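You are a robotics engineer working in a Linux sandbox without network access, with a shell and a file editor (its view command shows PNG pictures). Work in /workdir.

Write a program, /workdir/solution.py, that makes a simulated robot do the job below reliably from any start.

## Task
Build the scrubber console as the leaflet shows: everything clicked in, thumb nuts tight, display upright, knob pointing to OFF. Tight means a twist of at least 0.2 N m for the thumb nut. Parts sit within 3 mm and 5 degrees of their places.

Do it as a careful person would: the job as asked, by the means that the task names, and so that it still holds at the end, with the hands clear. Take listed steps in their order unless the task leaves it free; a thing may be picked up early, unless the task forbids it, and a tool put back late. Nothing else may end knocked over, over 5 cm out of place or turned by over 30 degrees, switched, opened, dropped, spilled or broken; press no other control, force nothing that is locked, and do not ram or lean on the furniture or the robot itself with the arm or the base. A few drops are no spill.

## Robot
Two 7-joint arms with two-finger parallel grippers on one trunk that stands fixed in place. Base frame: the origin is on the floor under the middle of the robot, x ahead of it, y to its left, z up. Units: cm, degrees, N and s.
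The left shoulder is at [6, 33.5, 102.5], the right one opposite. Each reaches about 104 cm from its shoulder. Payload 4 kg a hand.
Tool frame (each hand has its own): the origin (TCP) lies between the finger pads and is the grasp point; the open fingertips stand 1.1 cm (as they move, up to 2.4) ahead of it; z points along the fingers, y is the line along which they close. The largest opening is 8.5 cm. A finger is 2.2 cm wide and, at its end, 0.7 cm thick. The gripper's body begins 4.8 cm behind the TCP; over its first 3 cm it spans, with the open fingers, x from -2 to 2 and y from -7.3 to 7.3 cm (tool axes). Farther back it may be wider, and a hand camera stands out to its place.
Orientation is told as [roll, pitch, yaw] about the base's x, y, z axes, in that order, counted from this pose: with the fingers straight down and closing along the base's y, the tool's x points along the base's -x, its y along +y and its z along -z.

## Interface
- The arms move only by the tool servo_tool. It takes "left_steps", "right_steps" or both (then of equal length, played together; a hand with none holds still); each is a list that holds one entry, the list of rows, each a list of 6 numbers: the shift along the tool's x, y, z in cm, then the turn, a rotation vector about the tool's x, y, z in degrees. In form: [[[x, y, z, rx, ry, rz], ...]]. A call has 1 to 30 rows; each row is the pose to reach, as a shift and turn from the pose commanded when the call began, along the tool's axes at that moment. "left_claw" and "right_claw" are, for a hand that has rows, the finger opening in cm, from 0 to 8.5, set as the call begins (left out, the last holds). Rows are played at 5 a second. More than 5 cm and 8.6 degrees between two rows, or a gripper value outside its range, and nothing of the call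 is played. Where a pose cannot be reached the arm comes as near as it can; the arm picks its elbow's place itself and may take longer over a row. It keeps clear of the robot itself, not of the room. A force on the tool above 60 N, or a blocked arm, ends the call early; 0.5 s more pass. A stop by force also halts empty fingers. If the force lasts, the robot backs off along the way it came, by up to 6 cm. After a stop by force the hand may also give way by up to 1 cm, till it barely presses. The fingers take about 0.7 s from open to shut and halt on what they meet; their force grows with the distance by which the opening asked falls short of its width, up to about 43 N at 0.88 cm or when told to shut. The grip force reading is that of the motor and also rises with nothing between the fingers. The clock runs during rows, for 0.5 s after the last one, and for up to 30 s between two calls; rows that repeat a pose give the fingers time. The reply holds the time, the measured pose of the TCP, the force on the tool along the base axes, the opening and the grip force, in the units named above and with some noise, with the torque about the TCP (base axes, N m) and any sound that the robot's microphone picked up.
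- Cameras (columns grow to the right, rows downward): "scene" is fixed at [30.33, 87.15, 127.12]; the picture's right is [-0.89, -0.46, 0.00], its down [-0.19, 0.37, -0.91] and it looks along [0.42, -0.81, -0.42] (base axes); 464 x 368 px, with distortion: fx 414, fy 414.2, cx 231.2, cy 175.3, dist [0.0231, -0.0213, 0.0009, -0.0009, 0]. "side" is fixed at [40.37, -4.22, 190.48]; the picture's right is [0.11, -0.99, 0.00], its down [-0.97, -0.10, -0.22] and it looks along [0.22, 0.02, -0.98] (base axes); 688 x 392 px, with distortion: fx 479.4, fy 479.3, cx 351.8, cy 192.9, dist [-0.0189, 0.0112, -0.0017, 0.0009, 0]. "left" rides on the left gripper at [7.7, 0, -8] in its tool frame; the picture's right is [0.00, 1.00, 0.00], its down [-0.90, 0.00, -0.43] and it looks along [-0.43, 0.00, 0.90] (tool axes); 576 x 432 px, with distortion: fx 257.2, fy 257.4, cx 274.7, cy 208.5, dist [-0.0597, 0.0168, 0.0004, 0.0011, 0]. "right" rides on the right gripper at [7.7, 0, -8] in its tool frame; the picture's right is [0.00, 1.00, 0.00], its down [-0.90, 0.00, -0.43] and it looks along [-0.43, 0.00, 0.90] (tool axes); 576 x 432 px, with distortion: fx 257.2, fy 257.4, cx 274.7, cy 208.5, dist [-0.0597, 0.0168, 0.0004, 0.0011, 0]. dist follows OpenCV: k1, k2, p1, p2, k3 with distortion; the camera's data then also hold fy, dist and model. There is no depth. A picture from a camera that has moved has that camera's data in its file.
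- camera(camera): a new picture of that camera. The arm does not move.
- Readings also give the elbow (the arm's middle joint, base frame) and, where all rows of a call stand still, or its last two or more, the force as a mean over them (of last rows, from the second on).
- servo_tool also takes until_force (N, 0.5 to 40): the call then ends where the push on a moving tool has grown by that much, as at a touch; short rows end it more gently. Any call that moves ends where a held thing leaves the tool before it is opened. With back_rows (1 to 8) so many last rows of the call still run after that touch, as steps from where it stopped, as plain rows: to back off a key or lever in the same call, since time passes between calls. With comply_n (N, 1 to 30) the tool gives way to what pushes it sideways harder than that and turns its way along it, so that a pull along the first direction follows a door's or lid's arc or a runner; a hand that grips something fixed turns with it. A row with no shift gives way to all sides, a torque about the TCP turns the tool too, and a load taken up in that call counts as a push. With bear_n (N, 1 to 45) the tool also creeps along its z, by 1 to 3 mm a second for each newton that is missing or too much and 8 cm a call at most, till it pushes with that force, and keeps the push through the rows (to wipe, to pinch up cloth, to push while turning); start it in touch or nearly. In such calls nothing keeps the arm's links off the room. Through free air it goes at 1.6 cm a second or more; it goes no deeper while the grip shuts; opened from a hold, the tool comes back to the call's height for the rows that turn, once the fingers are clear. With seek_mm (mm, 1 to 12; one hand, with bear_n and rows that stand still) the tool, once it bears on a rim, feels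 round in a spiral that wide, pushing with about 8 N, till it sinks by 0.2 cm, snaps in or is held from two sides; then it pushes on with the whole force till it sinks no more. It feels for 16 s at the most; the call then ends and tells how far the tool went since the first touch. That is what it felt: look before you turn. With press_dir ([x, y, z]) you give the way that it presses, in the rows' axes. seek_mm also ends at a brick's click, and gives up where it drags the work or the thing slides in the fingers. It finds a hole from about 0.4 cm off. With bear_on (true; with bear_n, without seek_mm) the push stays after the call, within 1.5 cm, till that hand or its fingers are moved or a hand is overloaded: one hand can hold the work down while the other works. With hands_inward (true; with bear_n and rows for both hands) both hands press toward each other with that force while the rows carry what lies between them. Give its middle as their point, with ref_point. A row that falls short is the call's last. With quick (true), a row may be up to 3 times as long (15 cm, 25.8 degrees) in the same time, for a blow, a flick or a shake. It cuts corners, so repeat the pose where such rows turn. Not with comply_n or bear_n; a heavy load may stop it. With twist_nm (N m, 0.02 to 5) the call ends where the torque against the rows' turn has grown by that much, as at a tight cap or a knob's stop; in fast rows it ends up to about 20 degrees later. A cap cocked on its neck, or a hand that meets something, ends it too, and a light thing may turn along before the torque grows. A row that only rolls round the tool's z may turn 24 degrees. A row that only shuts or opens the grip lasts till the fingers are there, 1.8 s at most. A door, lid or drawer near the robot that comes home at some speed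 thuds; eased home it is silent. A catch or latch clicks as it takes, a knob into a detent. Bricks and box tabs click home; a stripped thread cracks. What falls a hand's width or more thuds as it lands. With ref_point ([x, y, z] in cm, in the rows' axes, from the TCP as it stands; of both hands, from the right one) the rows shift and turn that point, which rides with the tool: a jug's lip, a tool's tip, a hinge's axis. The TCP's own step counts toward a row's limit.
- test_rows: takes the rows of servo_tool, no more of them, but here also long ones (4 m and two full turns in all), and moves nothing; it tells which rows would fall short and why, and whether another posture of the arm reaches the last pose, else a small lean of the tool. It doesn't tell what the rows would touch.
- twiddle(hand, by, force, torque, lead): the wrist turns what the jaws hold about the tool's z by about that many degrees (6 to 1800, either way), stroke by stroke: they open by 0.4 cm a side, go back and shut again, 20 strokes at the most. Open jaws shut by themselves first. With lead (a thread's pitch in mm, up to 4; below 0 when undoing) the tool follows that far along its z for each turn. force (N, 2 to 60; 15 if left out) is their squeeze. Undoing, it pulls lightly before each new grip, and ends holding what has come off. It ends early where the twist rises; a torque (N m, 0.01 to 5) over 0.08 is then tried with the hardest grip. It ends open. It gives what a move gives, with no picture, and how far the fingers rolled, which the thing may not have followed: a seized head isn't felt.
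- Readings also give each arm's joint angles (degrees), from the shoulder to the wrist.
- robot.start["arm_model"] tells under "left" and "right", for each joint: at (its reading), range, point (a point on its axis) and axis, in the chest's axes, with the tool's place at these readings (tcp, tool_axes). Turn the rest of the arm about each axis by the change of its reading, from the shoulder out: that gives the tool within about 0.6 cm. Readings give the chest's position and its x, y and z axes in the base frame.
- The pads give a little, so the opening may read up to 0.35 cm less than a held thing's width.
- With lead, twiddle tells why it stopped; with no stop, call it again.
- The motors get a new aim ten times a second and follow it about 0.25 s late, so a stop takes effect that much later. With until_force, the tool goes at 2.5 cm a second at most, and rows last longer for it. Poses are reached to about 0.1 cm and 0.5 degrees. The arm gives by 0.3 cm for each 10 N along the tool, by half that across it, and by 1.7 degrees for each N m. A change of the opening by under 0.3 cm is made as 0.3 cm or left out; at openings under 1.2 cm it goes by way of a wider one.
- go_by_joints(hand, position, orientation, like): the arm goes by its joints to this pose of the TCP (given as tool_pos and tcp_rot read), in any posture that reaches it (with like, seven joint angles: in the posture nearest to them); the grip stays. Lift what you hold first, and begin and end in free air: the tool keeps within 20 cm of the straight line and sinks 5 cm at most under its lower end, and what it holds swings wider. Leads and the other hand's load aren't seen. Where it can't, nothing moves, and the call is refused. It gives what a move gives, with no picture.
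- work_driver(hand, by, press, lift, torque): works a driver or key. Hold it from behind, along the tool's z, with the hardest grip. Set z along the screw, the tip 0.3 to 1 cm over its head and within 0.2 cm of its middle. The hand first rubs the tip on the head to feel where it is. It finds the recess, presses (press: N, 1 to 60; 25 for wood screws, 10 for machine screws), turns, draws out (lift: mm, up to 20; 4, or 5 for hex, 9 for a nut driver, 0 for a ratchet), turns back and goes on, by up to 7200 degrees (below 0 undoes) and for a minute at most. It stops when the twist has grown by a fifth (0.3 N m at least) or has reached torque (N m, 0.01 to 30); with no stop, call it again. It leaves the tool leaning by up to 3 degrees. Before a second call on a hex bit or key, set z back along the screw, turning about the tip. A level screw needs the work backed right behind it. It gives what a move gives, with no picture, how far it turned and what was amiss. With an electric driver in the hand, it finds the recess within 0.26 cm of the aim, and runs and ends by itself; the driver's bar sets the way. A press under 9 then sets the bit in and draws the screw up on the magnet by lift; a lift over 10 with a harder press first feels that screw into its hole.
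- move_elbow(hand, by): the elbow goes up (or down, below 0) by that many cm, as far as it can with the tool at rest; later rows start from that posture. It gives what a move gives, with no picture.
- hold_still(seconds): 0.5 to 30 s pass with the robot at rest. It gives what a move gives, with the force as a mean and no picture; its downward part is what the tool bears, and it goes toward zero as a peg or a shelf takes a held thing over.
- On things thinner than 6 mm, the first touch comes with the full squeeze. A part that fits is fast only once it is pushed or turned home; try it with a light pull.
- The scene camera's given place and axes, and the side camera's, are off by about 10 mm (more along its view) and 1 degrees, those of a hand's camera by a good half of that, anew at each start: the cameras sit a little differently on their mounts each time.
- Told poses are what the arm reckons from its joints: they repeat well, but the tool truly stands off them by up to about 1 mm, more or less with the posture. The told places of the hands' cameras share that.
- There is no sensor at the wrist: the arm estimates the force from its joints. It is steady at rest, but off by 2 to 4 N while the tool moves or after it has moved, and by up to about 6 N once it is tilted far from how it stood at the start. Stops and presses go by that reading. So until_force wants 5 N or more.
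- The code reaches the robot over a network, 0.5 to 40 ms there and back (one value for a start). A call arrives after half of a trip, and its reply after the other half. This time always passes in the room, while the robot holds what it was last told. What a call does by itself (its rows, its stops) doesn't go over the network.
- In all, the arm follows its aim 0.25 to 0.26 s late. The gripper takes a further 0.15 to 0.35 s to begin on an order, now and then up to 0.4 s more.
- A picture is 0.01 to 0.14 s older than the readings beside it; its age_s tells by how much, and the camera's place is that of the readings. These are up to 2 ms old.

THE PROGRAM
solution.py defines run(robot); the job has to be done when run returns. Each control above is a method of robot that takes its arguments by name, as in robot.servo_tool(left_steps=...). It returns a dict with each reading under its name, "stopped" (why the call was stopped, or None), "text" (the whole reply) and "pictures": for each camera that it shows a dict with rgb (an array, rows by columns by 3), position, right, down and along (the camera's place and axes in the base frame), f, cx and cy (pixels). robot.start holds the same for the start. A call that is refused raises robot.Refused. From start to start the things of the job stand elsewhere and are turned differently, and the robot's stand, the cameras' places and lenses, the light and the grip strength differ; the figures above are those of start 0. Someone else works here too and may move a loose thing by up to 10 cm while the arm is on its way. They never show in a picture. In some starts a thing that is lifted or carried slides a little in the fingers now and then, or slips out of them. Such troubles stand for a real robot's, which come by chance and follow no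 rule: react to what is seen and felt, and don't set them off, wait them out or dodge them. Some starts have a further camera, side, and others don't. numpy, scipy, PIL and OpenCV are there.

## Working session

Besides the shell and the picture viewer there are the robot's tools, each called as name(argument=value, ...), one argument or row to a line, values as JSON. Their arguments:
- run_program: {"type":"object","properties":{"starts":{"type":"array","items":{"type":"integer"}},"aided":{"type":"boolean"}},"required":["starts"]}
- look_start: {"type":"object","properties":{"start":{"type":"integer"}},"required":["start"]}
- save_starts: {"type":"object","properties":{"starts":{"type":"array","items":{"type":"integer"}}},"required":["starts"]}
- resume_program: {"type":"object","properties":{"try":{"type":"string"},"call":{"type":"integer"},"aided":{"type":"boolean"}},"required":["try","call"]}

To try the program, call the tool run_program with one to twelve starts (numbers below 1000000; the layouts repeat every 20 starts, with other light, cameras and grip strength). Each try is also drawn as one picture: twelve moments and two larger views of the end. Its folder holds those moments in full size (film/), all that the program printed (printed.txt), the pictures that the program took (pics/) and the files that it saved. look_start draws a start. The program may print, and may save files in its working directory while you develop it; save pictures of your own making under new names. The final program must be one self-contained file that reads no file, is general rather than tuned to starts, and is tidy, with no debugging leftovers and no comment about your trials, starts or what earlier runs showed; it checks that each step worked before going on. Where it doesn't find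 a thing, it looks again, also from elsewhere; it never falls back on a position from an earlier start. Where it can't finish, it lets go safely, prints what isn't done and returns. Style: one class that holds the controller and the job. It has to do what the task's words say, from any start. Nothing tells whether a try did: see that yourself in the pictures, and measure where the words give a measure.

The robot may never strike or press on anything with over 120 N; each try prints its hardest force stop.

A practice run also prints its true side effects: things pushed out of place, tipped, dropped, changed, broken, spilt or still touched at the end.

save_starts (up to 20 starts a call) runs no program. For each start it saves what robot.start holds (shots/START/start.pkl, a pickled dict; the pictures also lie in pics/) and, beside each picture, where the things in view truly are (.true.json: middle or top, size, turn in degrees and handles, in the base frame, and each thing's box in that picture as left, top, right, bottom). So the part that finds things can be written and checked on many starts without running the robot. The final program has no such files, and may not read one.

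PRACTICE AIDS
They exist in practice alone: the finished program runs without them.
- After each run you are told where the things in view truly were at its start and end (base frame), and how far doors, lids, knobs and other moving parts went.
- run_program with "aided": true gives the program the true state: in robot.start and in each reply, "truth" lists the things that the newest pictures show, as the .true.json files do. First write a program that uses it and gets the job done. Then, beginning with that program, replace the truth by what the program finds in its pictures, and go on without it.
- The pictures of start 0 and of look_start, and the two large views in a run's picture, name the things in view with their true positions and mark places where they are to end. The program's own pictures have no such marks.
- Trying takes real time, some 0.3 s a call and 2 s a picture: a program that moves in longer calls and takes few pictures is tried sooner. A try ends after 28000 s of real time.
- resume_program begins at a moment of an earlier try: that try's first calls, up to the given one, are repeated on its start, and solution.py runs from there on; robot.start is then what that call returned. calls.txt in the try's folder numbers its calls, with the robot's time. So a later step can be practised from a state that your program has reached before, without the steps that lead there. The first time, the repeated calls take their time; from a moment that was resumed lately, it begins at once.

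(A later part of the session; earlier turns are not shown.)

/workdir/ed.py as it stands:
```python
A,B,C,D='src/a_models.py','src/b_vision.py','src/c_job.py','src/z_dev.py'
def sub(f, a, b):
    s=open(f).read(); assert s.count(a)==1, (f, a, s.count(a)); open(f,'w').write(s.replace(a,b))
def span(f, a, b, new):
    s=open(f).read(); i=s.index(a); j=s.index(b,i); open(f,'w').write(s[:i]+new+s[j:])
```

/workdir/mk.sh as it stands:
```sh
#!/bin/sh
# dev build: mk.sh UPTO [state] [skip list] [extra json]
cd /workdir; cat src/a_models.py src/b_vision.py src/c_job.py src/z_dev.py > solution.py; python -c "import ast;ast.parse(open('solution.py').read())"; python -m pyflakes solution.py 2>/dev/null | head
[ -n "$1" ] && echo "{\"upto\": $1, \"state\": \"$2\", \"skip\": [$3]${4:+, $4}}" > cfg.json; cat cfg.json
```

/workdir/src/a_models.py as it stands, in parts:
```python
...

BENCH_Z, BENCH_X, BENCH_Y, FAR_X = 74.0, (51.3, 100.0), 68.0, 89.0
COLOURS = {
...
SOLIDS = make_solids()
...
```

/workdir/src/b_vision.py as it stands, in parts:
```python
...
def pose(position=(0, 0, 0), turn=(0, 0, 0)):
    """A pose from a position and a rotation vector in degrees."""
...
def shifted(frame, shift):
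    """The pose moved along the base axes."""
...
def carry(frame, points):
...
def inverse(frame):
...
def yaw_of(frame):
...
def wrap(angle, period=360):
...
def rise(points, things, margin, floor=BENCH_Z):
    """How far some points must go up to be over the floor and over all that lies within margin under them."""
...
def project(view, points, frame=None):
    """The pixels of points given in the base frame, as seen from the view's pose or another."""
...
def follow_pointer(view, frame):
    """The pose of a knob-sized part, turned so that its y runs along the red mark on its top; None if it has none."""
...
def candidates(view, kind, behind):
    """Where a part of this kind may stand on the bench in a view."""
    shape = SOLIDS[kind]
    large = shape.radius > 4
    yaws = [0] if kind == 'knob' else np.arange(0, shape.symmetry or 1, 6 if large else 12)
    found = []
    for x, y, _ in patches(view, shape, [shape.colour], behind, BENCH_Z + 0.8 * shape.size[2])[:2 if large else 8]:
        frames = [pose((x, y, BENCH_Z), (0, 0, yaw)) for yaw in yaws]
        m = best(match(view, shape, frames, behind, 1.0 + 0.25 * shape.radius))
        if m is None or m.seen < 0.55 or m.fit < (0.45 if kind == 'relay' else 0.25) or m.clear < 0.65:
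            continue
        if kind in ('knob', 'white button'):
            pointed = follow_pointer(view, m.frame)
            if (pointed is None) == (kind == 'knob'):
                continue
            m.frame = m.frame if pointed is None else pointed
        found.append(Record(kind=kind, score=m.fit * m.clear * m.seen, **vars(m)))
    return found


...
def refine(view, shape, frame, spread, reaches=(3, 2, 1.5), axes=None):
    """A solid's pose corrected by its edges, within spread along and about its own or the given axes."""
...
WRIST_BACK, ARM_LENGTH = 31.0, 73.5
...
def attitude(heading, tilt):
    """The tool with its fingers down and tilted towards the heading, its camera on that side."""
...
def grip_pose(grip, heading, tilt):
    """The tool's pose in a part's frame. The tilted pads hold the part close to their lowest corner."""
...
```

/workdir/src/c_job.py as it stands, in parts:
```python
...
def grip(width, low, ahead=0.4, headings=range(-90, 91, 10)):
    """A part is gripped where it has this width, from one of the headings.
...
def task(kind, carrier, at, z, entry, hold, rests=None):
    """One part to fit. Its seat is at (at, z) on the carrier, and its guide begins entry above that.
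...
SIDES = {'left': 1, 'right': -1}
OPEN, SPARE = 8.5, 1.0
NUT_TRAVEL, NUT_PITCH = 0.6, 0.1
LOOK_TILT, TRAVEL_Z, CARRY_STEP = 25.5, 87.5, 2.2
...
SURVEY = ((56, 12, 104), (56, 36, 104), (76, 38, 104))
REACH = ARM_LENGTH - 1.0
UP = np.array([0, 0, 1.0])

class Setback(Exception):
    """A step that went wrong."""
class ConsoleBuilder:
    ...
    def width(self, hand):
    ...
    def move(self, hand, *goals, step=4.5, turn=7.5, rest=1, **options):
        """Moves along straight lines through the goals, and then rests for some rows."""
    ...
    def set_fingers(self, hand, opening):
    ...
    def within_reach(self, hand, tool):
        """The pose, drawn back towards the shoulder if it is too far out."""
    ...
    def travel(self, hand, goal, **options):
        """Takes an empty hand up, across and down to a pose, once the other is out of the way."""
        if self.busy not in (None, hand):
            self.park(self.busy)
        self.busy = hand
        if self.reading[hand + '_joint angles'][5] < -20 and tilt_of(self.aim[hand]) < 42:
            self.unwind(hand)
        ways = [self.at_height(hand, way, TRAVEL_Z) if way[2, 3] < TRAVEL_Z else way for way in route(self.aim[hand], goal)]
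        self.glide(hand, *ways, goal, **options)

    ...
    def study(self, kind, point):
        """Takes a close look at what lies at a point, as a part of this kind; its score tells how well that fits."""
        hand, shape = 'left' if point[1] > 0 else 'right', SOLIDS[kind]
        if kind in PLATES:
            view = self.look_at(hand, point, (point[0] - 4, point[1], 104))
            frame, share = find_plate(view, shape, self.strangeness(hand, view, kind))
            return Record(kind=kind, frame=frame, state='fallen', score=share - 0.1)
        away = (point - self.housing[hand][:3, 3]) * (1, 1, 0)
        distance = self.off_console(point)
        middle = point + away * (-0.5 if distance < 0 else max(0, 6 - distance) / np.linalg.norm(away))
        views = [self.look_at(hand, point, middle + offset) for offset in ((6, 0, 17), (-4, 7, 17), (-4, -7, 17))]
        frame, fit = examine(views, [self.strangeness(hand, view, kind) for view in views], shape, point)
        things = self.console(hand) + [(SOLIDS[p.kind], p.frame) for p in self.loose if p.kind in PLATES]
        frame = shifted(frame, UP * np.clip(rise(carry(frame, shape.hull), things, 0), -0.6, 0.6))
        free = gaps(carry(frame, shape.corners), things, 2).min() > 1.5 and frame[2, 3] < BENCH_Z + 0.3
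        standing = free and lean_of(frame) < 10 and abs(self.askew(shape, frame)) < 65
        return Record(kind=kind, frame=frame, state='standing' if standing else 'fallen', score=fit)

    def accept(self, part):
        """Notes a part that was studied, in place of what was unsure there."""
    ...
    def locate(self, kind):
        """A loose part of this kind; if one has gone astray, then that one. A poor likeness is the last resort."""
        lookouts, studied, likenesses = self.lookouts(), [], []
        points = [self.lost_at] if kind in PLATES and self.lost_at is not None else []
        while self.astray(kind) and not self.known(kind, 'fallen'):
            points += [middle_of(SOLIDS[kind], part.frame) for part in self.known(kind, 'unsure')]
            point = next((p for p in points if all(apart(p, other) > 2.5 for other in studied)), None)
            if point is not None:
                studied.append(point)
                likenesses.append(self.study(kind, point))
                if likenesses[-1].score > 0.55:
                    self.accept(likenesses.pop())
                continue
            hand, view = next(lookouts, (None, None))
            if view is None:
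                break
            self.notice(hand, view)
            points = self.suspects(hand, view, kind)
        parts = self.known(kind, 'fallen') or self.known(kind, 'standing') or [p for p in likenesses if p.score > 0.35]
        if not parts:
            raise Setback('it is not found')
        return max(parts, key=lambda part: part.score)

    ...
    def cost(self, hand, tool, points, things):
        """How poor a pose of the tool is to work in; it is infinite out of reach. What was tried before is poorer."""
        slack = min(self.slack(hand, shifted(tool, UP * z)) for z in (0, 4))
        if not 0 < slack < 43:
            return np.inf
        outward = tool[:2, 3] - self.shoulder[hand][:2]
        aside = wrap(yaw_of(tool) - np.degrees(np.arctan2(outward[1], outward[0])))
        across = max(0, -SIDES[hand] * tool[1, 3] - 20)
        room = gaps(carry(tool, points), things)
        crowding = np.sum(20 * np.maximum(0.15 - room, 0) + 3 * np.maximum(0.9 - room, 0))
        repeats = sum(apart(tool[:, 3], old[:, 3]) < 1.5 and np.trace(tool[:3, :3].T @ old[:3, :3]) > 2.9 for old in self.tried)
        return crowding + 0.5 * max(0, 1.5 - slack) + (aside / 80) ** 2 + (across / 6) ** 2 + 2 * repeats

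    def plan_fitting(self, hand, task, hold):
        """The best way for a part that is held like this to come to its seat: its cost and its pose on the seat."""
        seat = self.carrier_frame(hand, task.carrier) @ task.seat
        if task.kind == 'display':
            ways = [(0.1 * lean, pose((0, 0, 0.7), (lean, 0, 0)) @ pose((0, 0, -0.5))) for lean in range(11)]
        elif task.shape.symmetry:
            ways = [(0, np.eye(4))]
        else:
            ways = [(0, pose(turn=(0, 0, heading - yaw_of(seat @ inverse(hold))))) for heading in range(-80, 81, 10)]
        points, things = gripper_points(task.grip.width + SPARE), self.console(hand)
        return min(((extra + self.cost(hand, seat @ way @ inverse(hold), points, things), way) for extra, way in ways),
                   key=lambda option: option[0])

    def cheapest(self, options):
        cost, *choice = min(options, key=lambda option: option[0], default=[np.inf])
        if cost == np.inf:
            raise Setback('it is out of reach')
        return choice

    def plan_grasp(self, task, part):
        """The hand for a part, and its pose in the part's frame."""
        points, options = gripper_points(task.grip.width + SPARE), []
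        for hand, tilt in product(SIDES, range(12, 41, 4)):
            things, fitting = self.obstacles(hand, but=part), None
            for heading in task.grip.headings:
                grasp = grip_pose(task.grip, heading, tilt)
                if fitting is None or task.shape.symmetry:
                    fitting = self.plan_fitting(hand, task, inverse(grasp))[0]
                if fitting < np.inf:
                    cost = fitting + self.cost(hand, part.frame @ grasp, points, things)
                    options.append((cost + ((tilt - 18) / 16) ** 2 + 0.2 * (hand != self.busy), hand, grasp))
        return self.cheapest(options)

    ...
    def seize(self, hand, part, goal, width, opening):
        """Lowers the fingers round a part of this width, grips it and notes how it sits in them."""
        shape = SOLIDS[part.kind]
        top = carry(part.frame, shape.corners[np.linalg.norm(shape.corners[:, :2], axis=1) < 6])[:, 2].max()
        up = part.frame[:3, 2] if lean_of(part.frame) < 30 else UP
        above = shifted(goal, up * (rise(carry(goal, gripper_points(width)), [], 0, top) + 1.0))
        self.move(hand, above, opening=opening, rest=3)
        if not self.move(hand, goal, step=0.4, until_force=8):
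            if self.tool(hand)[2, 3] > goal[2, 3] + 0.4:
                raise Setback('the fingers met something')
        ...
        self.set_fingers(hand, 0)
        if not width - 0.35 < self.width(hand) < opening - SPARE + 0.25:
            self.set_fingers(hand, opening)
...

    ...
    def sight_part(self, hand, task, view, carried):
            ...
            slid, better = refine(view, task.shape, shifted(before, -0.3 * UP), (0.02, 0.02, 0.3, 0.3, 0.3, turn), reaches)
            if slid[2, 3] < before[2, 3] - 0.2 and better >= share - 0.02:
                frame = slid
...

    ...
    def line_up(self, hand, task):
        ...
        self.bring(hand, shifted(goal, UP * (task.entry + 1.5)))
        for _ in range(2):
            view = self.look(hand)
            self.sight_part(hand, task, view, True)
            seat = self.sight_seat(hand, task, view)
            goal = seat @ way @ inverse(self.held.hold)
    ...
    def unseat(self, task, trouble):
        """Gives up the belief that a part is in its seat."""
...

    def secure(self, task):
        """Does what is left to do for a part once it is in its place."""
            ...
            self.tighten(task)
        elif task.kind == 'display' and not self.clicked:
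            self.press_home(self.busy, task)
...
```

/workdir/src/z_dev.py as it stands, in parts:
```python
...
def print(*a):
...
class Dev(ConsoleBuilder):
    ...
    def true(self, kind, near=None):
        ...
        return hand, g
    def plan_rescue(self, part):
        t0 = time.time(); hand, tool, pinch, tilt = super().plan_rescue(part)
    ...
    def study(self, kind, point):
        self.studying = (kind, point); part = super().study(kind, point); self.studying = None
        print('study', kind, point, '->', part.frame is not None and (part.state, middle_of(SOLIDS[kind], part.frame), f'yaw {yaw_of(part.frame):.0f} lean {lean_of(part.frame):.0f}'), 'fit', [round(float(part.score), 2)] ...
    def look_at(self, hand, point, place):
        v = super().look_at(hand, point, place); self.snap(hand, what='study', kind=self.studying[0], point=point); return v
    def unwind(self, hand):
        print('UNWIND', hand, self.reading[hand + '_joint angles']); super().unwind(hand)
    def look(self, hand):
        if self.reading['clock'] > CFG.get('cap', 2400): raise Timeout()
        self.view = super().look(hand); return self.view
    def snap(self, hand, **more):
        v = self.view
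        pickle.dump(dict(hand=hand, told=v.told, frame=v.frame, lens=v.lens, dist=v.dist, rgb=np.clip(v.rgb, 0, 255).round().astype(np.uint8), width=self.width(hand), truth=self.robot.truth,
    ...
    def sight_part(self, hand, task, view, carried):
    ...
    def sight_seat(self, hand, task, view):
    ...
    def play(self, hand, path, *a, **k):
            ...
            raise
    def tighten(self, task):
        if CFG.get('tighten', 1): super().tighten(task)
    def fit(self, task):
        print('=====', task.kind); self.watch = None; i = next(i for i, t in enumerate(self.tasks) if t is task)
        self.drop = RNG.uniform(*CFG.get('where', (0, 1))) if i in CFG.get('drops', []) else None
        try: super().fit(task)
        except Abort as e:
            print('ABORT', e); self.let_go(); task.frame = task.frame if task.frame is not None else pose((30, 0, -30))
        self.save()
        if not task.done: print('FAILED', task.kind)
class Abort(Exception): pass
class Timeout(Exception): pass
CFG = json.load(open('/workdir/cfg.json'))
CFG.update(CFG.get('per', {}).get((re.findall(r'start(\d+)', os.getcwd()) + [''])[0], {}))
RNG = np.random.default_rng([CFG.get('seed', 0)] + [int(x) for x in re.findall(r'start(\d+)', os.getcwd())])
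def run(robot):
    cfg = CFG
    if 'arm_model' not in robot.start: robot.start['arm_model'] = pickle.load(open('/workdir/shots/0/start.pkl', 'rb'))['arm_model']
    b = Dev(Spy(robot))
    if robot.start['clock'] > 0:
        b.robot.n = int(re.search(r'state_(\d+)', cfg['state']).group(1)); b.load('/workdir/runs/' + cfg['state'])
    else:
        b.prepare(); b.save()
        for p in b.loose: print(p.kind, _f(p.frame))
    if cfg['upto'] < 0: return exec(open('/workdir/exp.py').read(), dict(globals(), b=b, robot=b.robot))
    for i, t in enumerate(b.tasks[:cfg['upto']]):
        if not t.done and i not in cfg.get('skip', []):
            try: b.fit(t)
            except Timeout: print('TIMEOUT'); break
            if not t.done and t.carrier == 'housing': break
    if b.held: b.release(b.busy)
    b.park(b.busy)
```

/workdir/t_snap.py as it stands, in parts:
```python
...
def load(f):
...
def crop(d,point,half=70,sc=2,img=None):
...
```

```bash
cd /workdir; python - <<'E'
from ed import *
sub(A,"(51.3, 100.0)","(50.3, 100.0)")
sub(C,"[5] < -20 and","[5] < -45 and")
sub(C,'''        """How poor a pose of the tool is to work in; it is infinite out of reach. What was tried before is poorer."""
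        slack = min(self.slack(hand, shifted(tool, UP * z)) for z in (0, 4))
        if not 0 < slack < 43:
            return np.inf
''','''        """How poor a pose of the tool is to work in. What was tried before is poorer."""
        slack = min(self.slack(hand, shifted(tool, UP * z)) for z in (0, 4))
        if not 0 < slack < 43:
            return OUT_OF_REACH + abs(slack)
''')
sub(C,"default=[np.inf])\n        if cost == np.inf:","default=[OUT_OF_REACH])\n        if cost >= OUT_OF_REACH:")
sub(C,"if fitting < np.inf:","if fitting < OUT_OF_REACH:")
sub(C,"REACH = ARM_LENGTH - 1.0\n","REACH, OUT_OF_REACH = ARM_LENGTH - 1.0, 1000\n")
sub(C,"ways = [(0.1 * lean, pose","ways = [(0.1 * lean, pose")
sub(C,'''        frame = shifted(frame, UP * np.clip(rise(carry(frame, shape.hull), things, 0), -0.6, 0.6))
''','''        sunk = rise(carry(frame, shape.hull), things, -0.25)
        frame = shifted(frame, UP * np.clip(sunk, -0.6, 0.6))
''')
sub(C,"else 'fallen', score=fit)","else 'fallen', score=fit - 0.3 * max(0, sunk - 0.7))")
sub(C,'''            if view is None:
                break
''','''            if view is None:
                for part in sorted(likenesses, key=lambda part: part.score)[-1:]:
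                    if part.score > 0.35:
                        self.accept(part)
                break
''')
sub(C," or [p for p in likenesses if p.score > 0.35]","")
span(C,"        found = []\n        for skew, axis","    def plan_rescue",'''        axes, found = sorted(sides + [UP, -UP], key=lambda axis: abs(turned[2] @ axis)), []
        for spare, skew, axis in product((1.4, 0.7), (0, -20, 20, -40, 40), axes):
            x, y, z = turned @ axis
            heading = wrap(np.degrees(np.arctan2(x, -y)) + skew)
            opening = np.ptp(shape.corners @ turned.T @ attitude(heading, 0)[:3, 1]) + spare
            if (abs(z) < 0.35 and abs(heading) < 110 and opening < OPEN
                    and all(abs(heading - p.heading) > 10 for p in found if p.spare == spare)):
                found.append(Record(heading=heading, width=np.ptp(shape.corners @ axis), opening=opening, spare=spare,
                                    middle=carry(part.frame, (0, 0, shape.size[2] / 2 if axis[2] else shape.waist)),
                                    square=not skew and not axis[2], cost=10 * abs(z) + abs(skew) / 15 + 3 * (1.4 - spare)))
        return found

''')
sub(C,"< opening - SPARE + 0.25:","< opening - 0.45:")
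sub(C,'''        for _ in range(2):
            view = self.look(hand)
            self.sight_part(hand, task, view, True)
''','''        for carried in (True, False):
            view = self.look(hand)
            self.sight_part(hand, task, view, carried)
''')
sub(C,"if slid[2, 3] < before[2, 3] - 0.2 and better >= share - 0.02:","if 0.2 < (before - slid)[2, 3] < 0.55 and better >= share - 0.02:")
span(C,"    def tighten(self","    def secure(self",'''    def tighten(self, task):
        """Screws a nut down its stud stroke by stroke, till the fingers slip on it and it resists a new twist at once."""
        hand = max(SIDES, key=lambda side: SIDES[side] * (self.housing[side] @ task.frame)[1, 3])
        seat, wide = self.housing[hand] @ task.frame, task.grip.width + SPARE
        turned = firm = 0

        def grasp(heading):
            return shifted(seat @ grip_pose(task.grip, heading, 20), UP * NUT_PITCH * max(0, NUT_TURNS - turned / 360))

        def heading():
            return yaw_of(inverse(seat) @ self.aim[hand]) - 90

        def sweep(end):
            return [grasp(h) for h in np.linspace(heading(), end, int(abs(end - heading()) / 8) + 2)]

        def stroke(**options):
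            self.play(hand, [self.aim[hand]] * 2 + sweep(first), wide)
            self.set_fingers(hand, 0)
            if abs(self.width(hand) - task.grip.width) > 0.4:
                self.set_fingers(hand, wide)
                self.unseat(task, 'it is not on its stud')
            self.play(hand, sweep(last), **options)
            return first - heading()
        headings = [h for h in range(-90, 91, 5) if self.slack(hand, grasp(h)) > 0.3]
        first, last, middle = max(headings), min(headings), np.mean(headings)
        self.travel(hand, self.within_reach(hand, shifted(grasp(middle), UP * 3)), opening=wide)
        seat = self.sight_seat(hand, task, self.look(hand))
        self.move(hand, grasp(middle), step=0.4)
        while turned < (NUT_TURNS + 0.7) * 360:
            turned += stroke()
        for _ in range(8):
            firm = firm + 1 if stroke(twist_nm=NUT_TWIST) < 40 else 0
            if firm == 2:
                break
        self.set_fingers(hand, wide)
        self.move(hand, shifted(grasp(heading()), UP * 3), step=1)
        if firm < 2:
            raise Setback('it does not come tight')

''')
sub(C,"NUT_TRAVEL, NUT_PITCH = 0.6, 0.1","NUT_TURNS, NUT_PITCH, NUT_TWIST = 6, 0.1, 0.22")
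E
cat > t_kn.py <<'E'
from t_snap import *
ims=[]
for run in sorted(glob.glob(sys.argv[1])):
    out=[]
    for f in sorted(glob.glob(run+'/snap_*.pkl'),key=lambda f:int(f.split('_')[-1][:-4]))[-12:]:
        d=pickle.load(open(f,'rb'))
        if d['what']!='sight' or d['kind']!='stop button' or d['frames'][15] is None: continue
        d=load(f); K=d['housing']@d['frames'][15]; v=d['v']
        if d['tool'][0,3]<72 or abs(d['tool'][1,3])>8: continue
        u,w=project(v,carry(K,(0,0,1.8)))[0]
        if not(30<u<546 and 30<w<400): out.append('off'); continue
        fr,share=refine(v,SOLIDS['knob'],K,(.2,.2,.02,.1,.1,1)); out.append('%.1f(%.2f)'%(yaw_of(inverse(K)@fr),share))
        if len(out)==1: ims.append(crop(d,carry(K,(0,0,1.8)),50,2))
    print(run,out)
cv2.imwrite('v/m.png',np.hstack(ims[:7]))
E
python t_kn.py 'runs/029_*'
```

```text
runs/029_start20 []
runs/029_start21 ['-0.0(0.00)', '-0.0(0.00)']
runs/029_start22 ['0.0(0.00)', '0.0(0.00)']
runs/029_start23 ['0.0(0.00)', '0.0(0.00)']
runs/029_start24 ['0.0(0.00)', '0.0(0.00)']
runs/029_start25 ['0.0(0.00)', '0.0(0.00)']
runs/029_start27 ['0.0(0.00)', '0.0(0.00)']
runs/029_start28 ['-0.0(0.00)', '-0.0(0.00)']
runs/029_start29 ['0.0(0.00)', '0.0(0.00)']
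runs/029_start30 ['-0.0(0.00)', '-0.0(0.00)']
runs/029_start31 ['-0.0(0.00)', '-0.0(0.00)']
runs/029_start32 []
```

View /workdir/v/m.png

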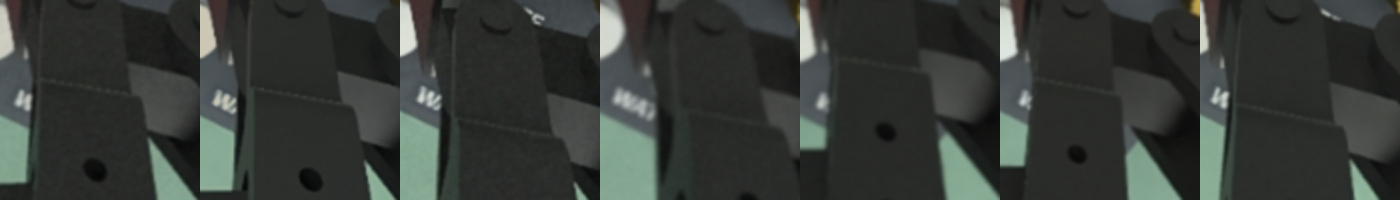

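```bash
cd /workdir; python - <<'E'
from ed import *
sub(C,"    def secure(self",'''    def set_pointer(self, hand, task):
        """Looks where the knob points and, if need be, turns it to OFF."""
        seat = self.housing[hand] @ task.frame
        for _ in range(4):
            view = self.look_at(hand, seat[:3, 3], seat[:3, 3] + (-2, 0, 15))
            frame = follow_pointer(view, seat)
            if frame is None:
                self.unseat(task, 'it is not on its shaft')
            if abs(yaw_of(inverse(seat) @ frame)) < 3:
                return
            grasp = grip_pose(task.grip, -20 * SIDES[hand], 24)
            self.travel(hand, shifted(frame @ grasp, UP * 3), opening=task.grip.width + SPARE)
            self.move(hand, frame @ grasp, step=0.4, until_force=8)
            self.set_fingers(hand, 0)
            self.move(hand, seat @ grasp, turn=2, rest=2)
            self.set_fingers(hand, task.grip.width + SPARE)
        raise Setback('it does not point to OFF')

    def secure(self''')
sub(C,'''        elif task.kind == 'display' and''','''        elif task.kind == 'knob':
            self.set_pointer(self.busy, task)
        elif task.kind == 'display' and''')
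sub(D,"    def look_at(self, hand, point, place):\n        v = super().look_at(hand, point, place); self.snap(hand, what='study', kind=self.studying[0], point=point); return v",
"""    studying = None
    def look_at(self, hand, point, place):
        v = super().look_at(hand, point, place)
        if self.studying: self.snap(hand, what='study', kind=self.studying[0], point=point)
        else:
            seat = self.housing[hand] @ self.tasks[15].frame; f = follow_pointer(v, seat); self.snap(hand, what='pointer', kind='knob')
            print('POINTER', f is not None and round(yaw_of(inverse(seat) @ f), 1), self.true('knob'))
        return v
    def plan_fitting(self, hand, task, hold):
        c, way = super().plan_fitting(hand, task, hold)
        return c, way @ pose(turn=(0, 0, CFG.get('knob', 0) * (task.kind == 'knob' and self.held is not None)))""")
E
./mk.sh 17 "" "" '"cap":1800,"per":{"40":{"tighten":0,"knob":9,"drops":[1,4,9,12],"where":[0.3,0.9]},"41":{"tighten":0,"knob":-20,"drops":[2,3,8,13],"where":[0.3,0.9]},"42":{"tighten":0,"knob":-6,"drops":[0,5,10,16],"where":[0.3,0.9]},"43":{"tighten":0,"knob":40,"drops":[1,6,11,14],"where":[0.3,0.9]}}'
```

```text
{"upto": 17, "state": "", "skip": [], "cap":1800,"per":{"40":{"tighten":0,"knob":9,"drops":[1,4,9,12],"where":[0.3,0.9]},"41":{"tighten":0,"knob":-20,"drops":[2,3,8,13],"where":[0.3,0.9]},"42":{"tighten":0,"knob":-6,"drops":[0,5,10,16],"where":[0.3,0.9]},"43":{"tighten":0,"knob":40,"drops":[1,6,11,14],"where":[0.3,0.9]}}}
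```

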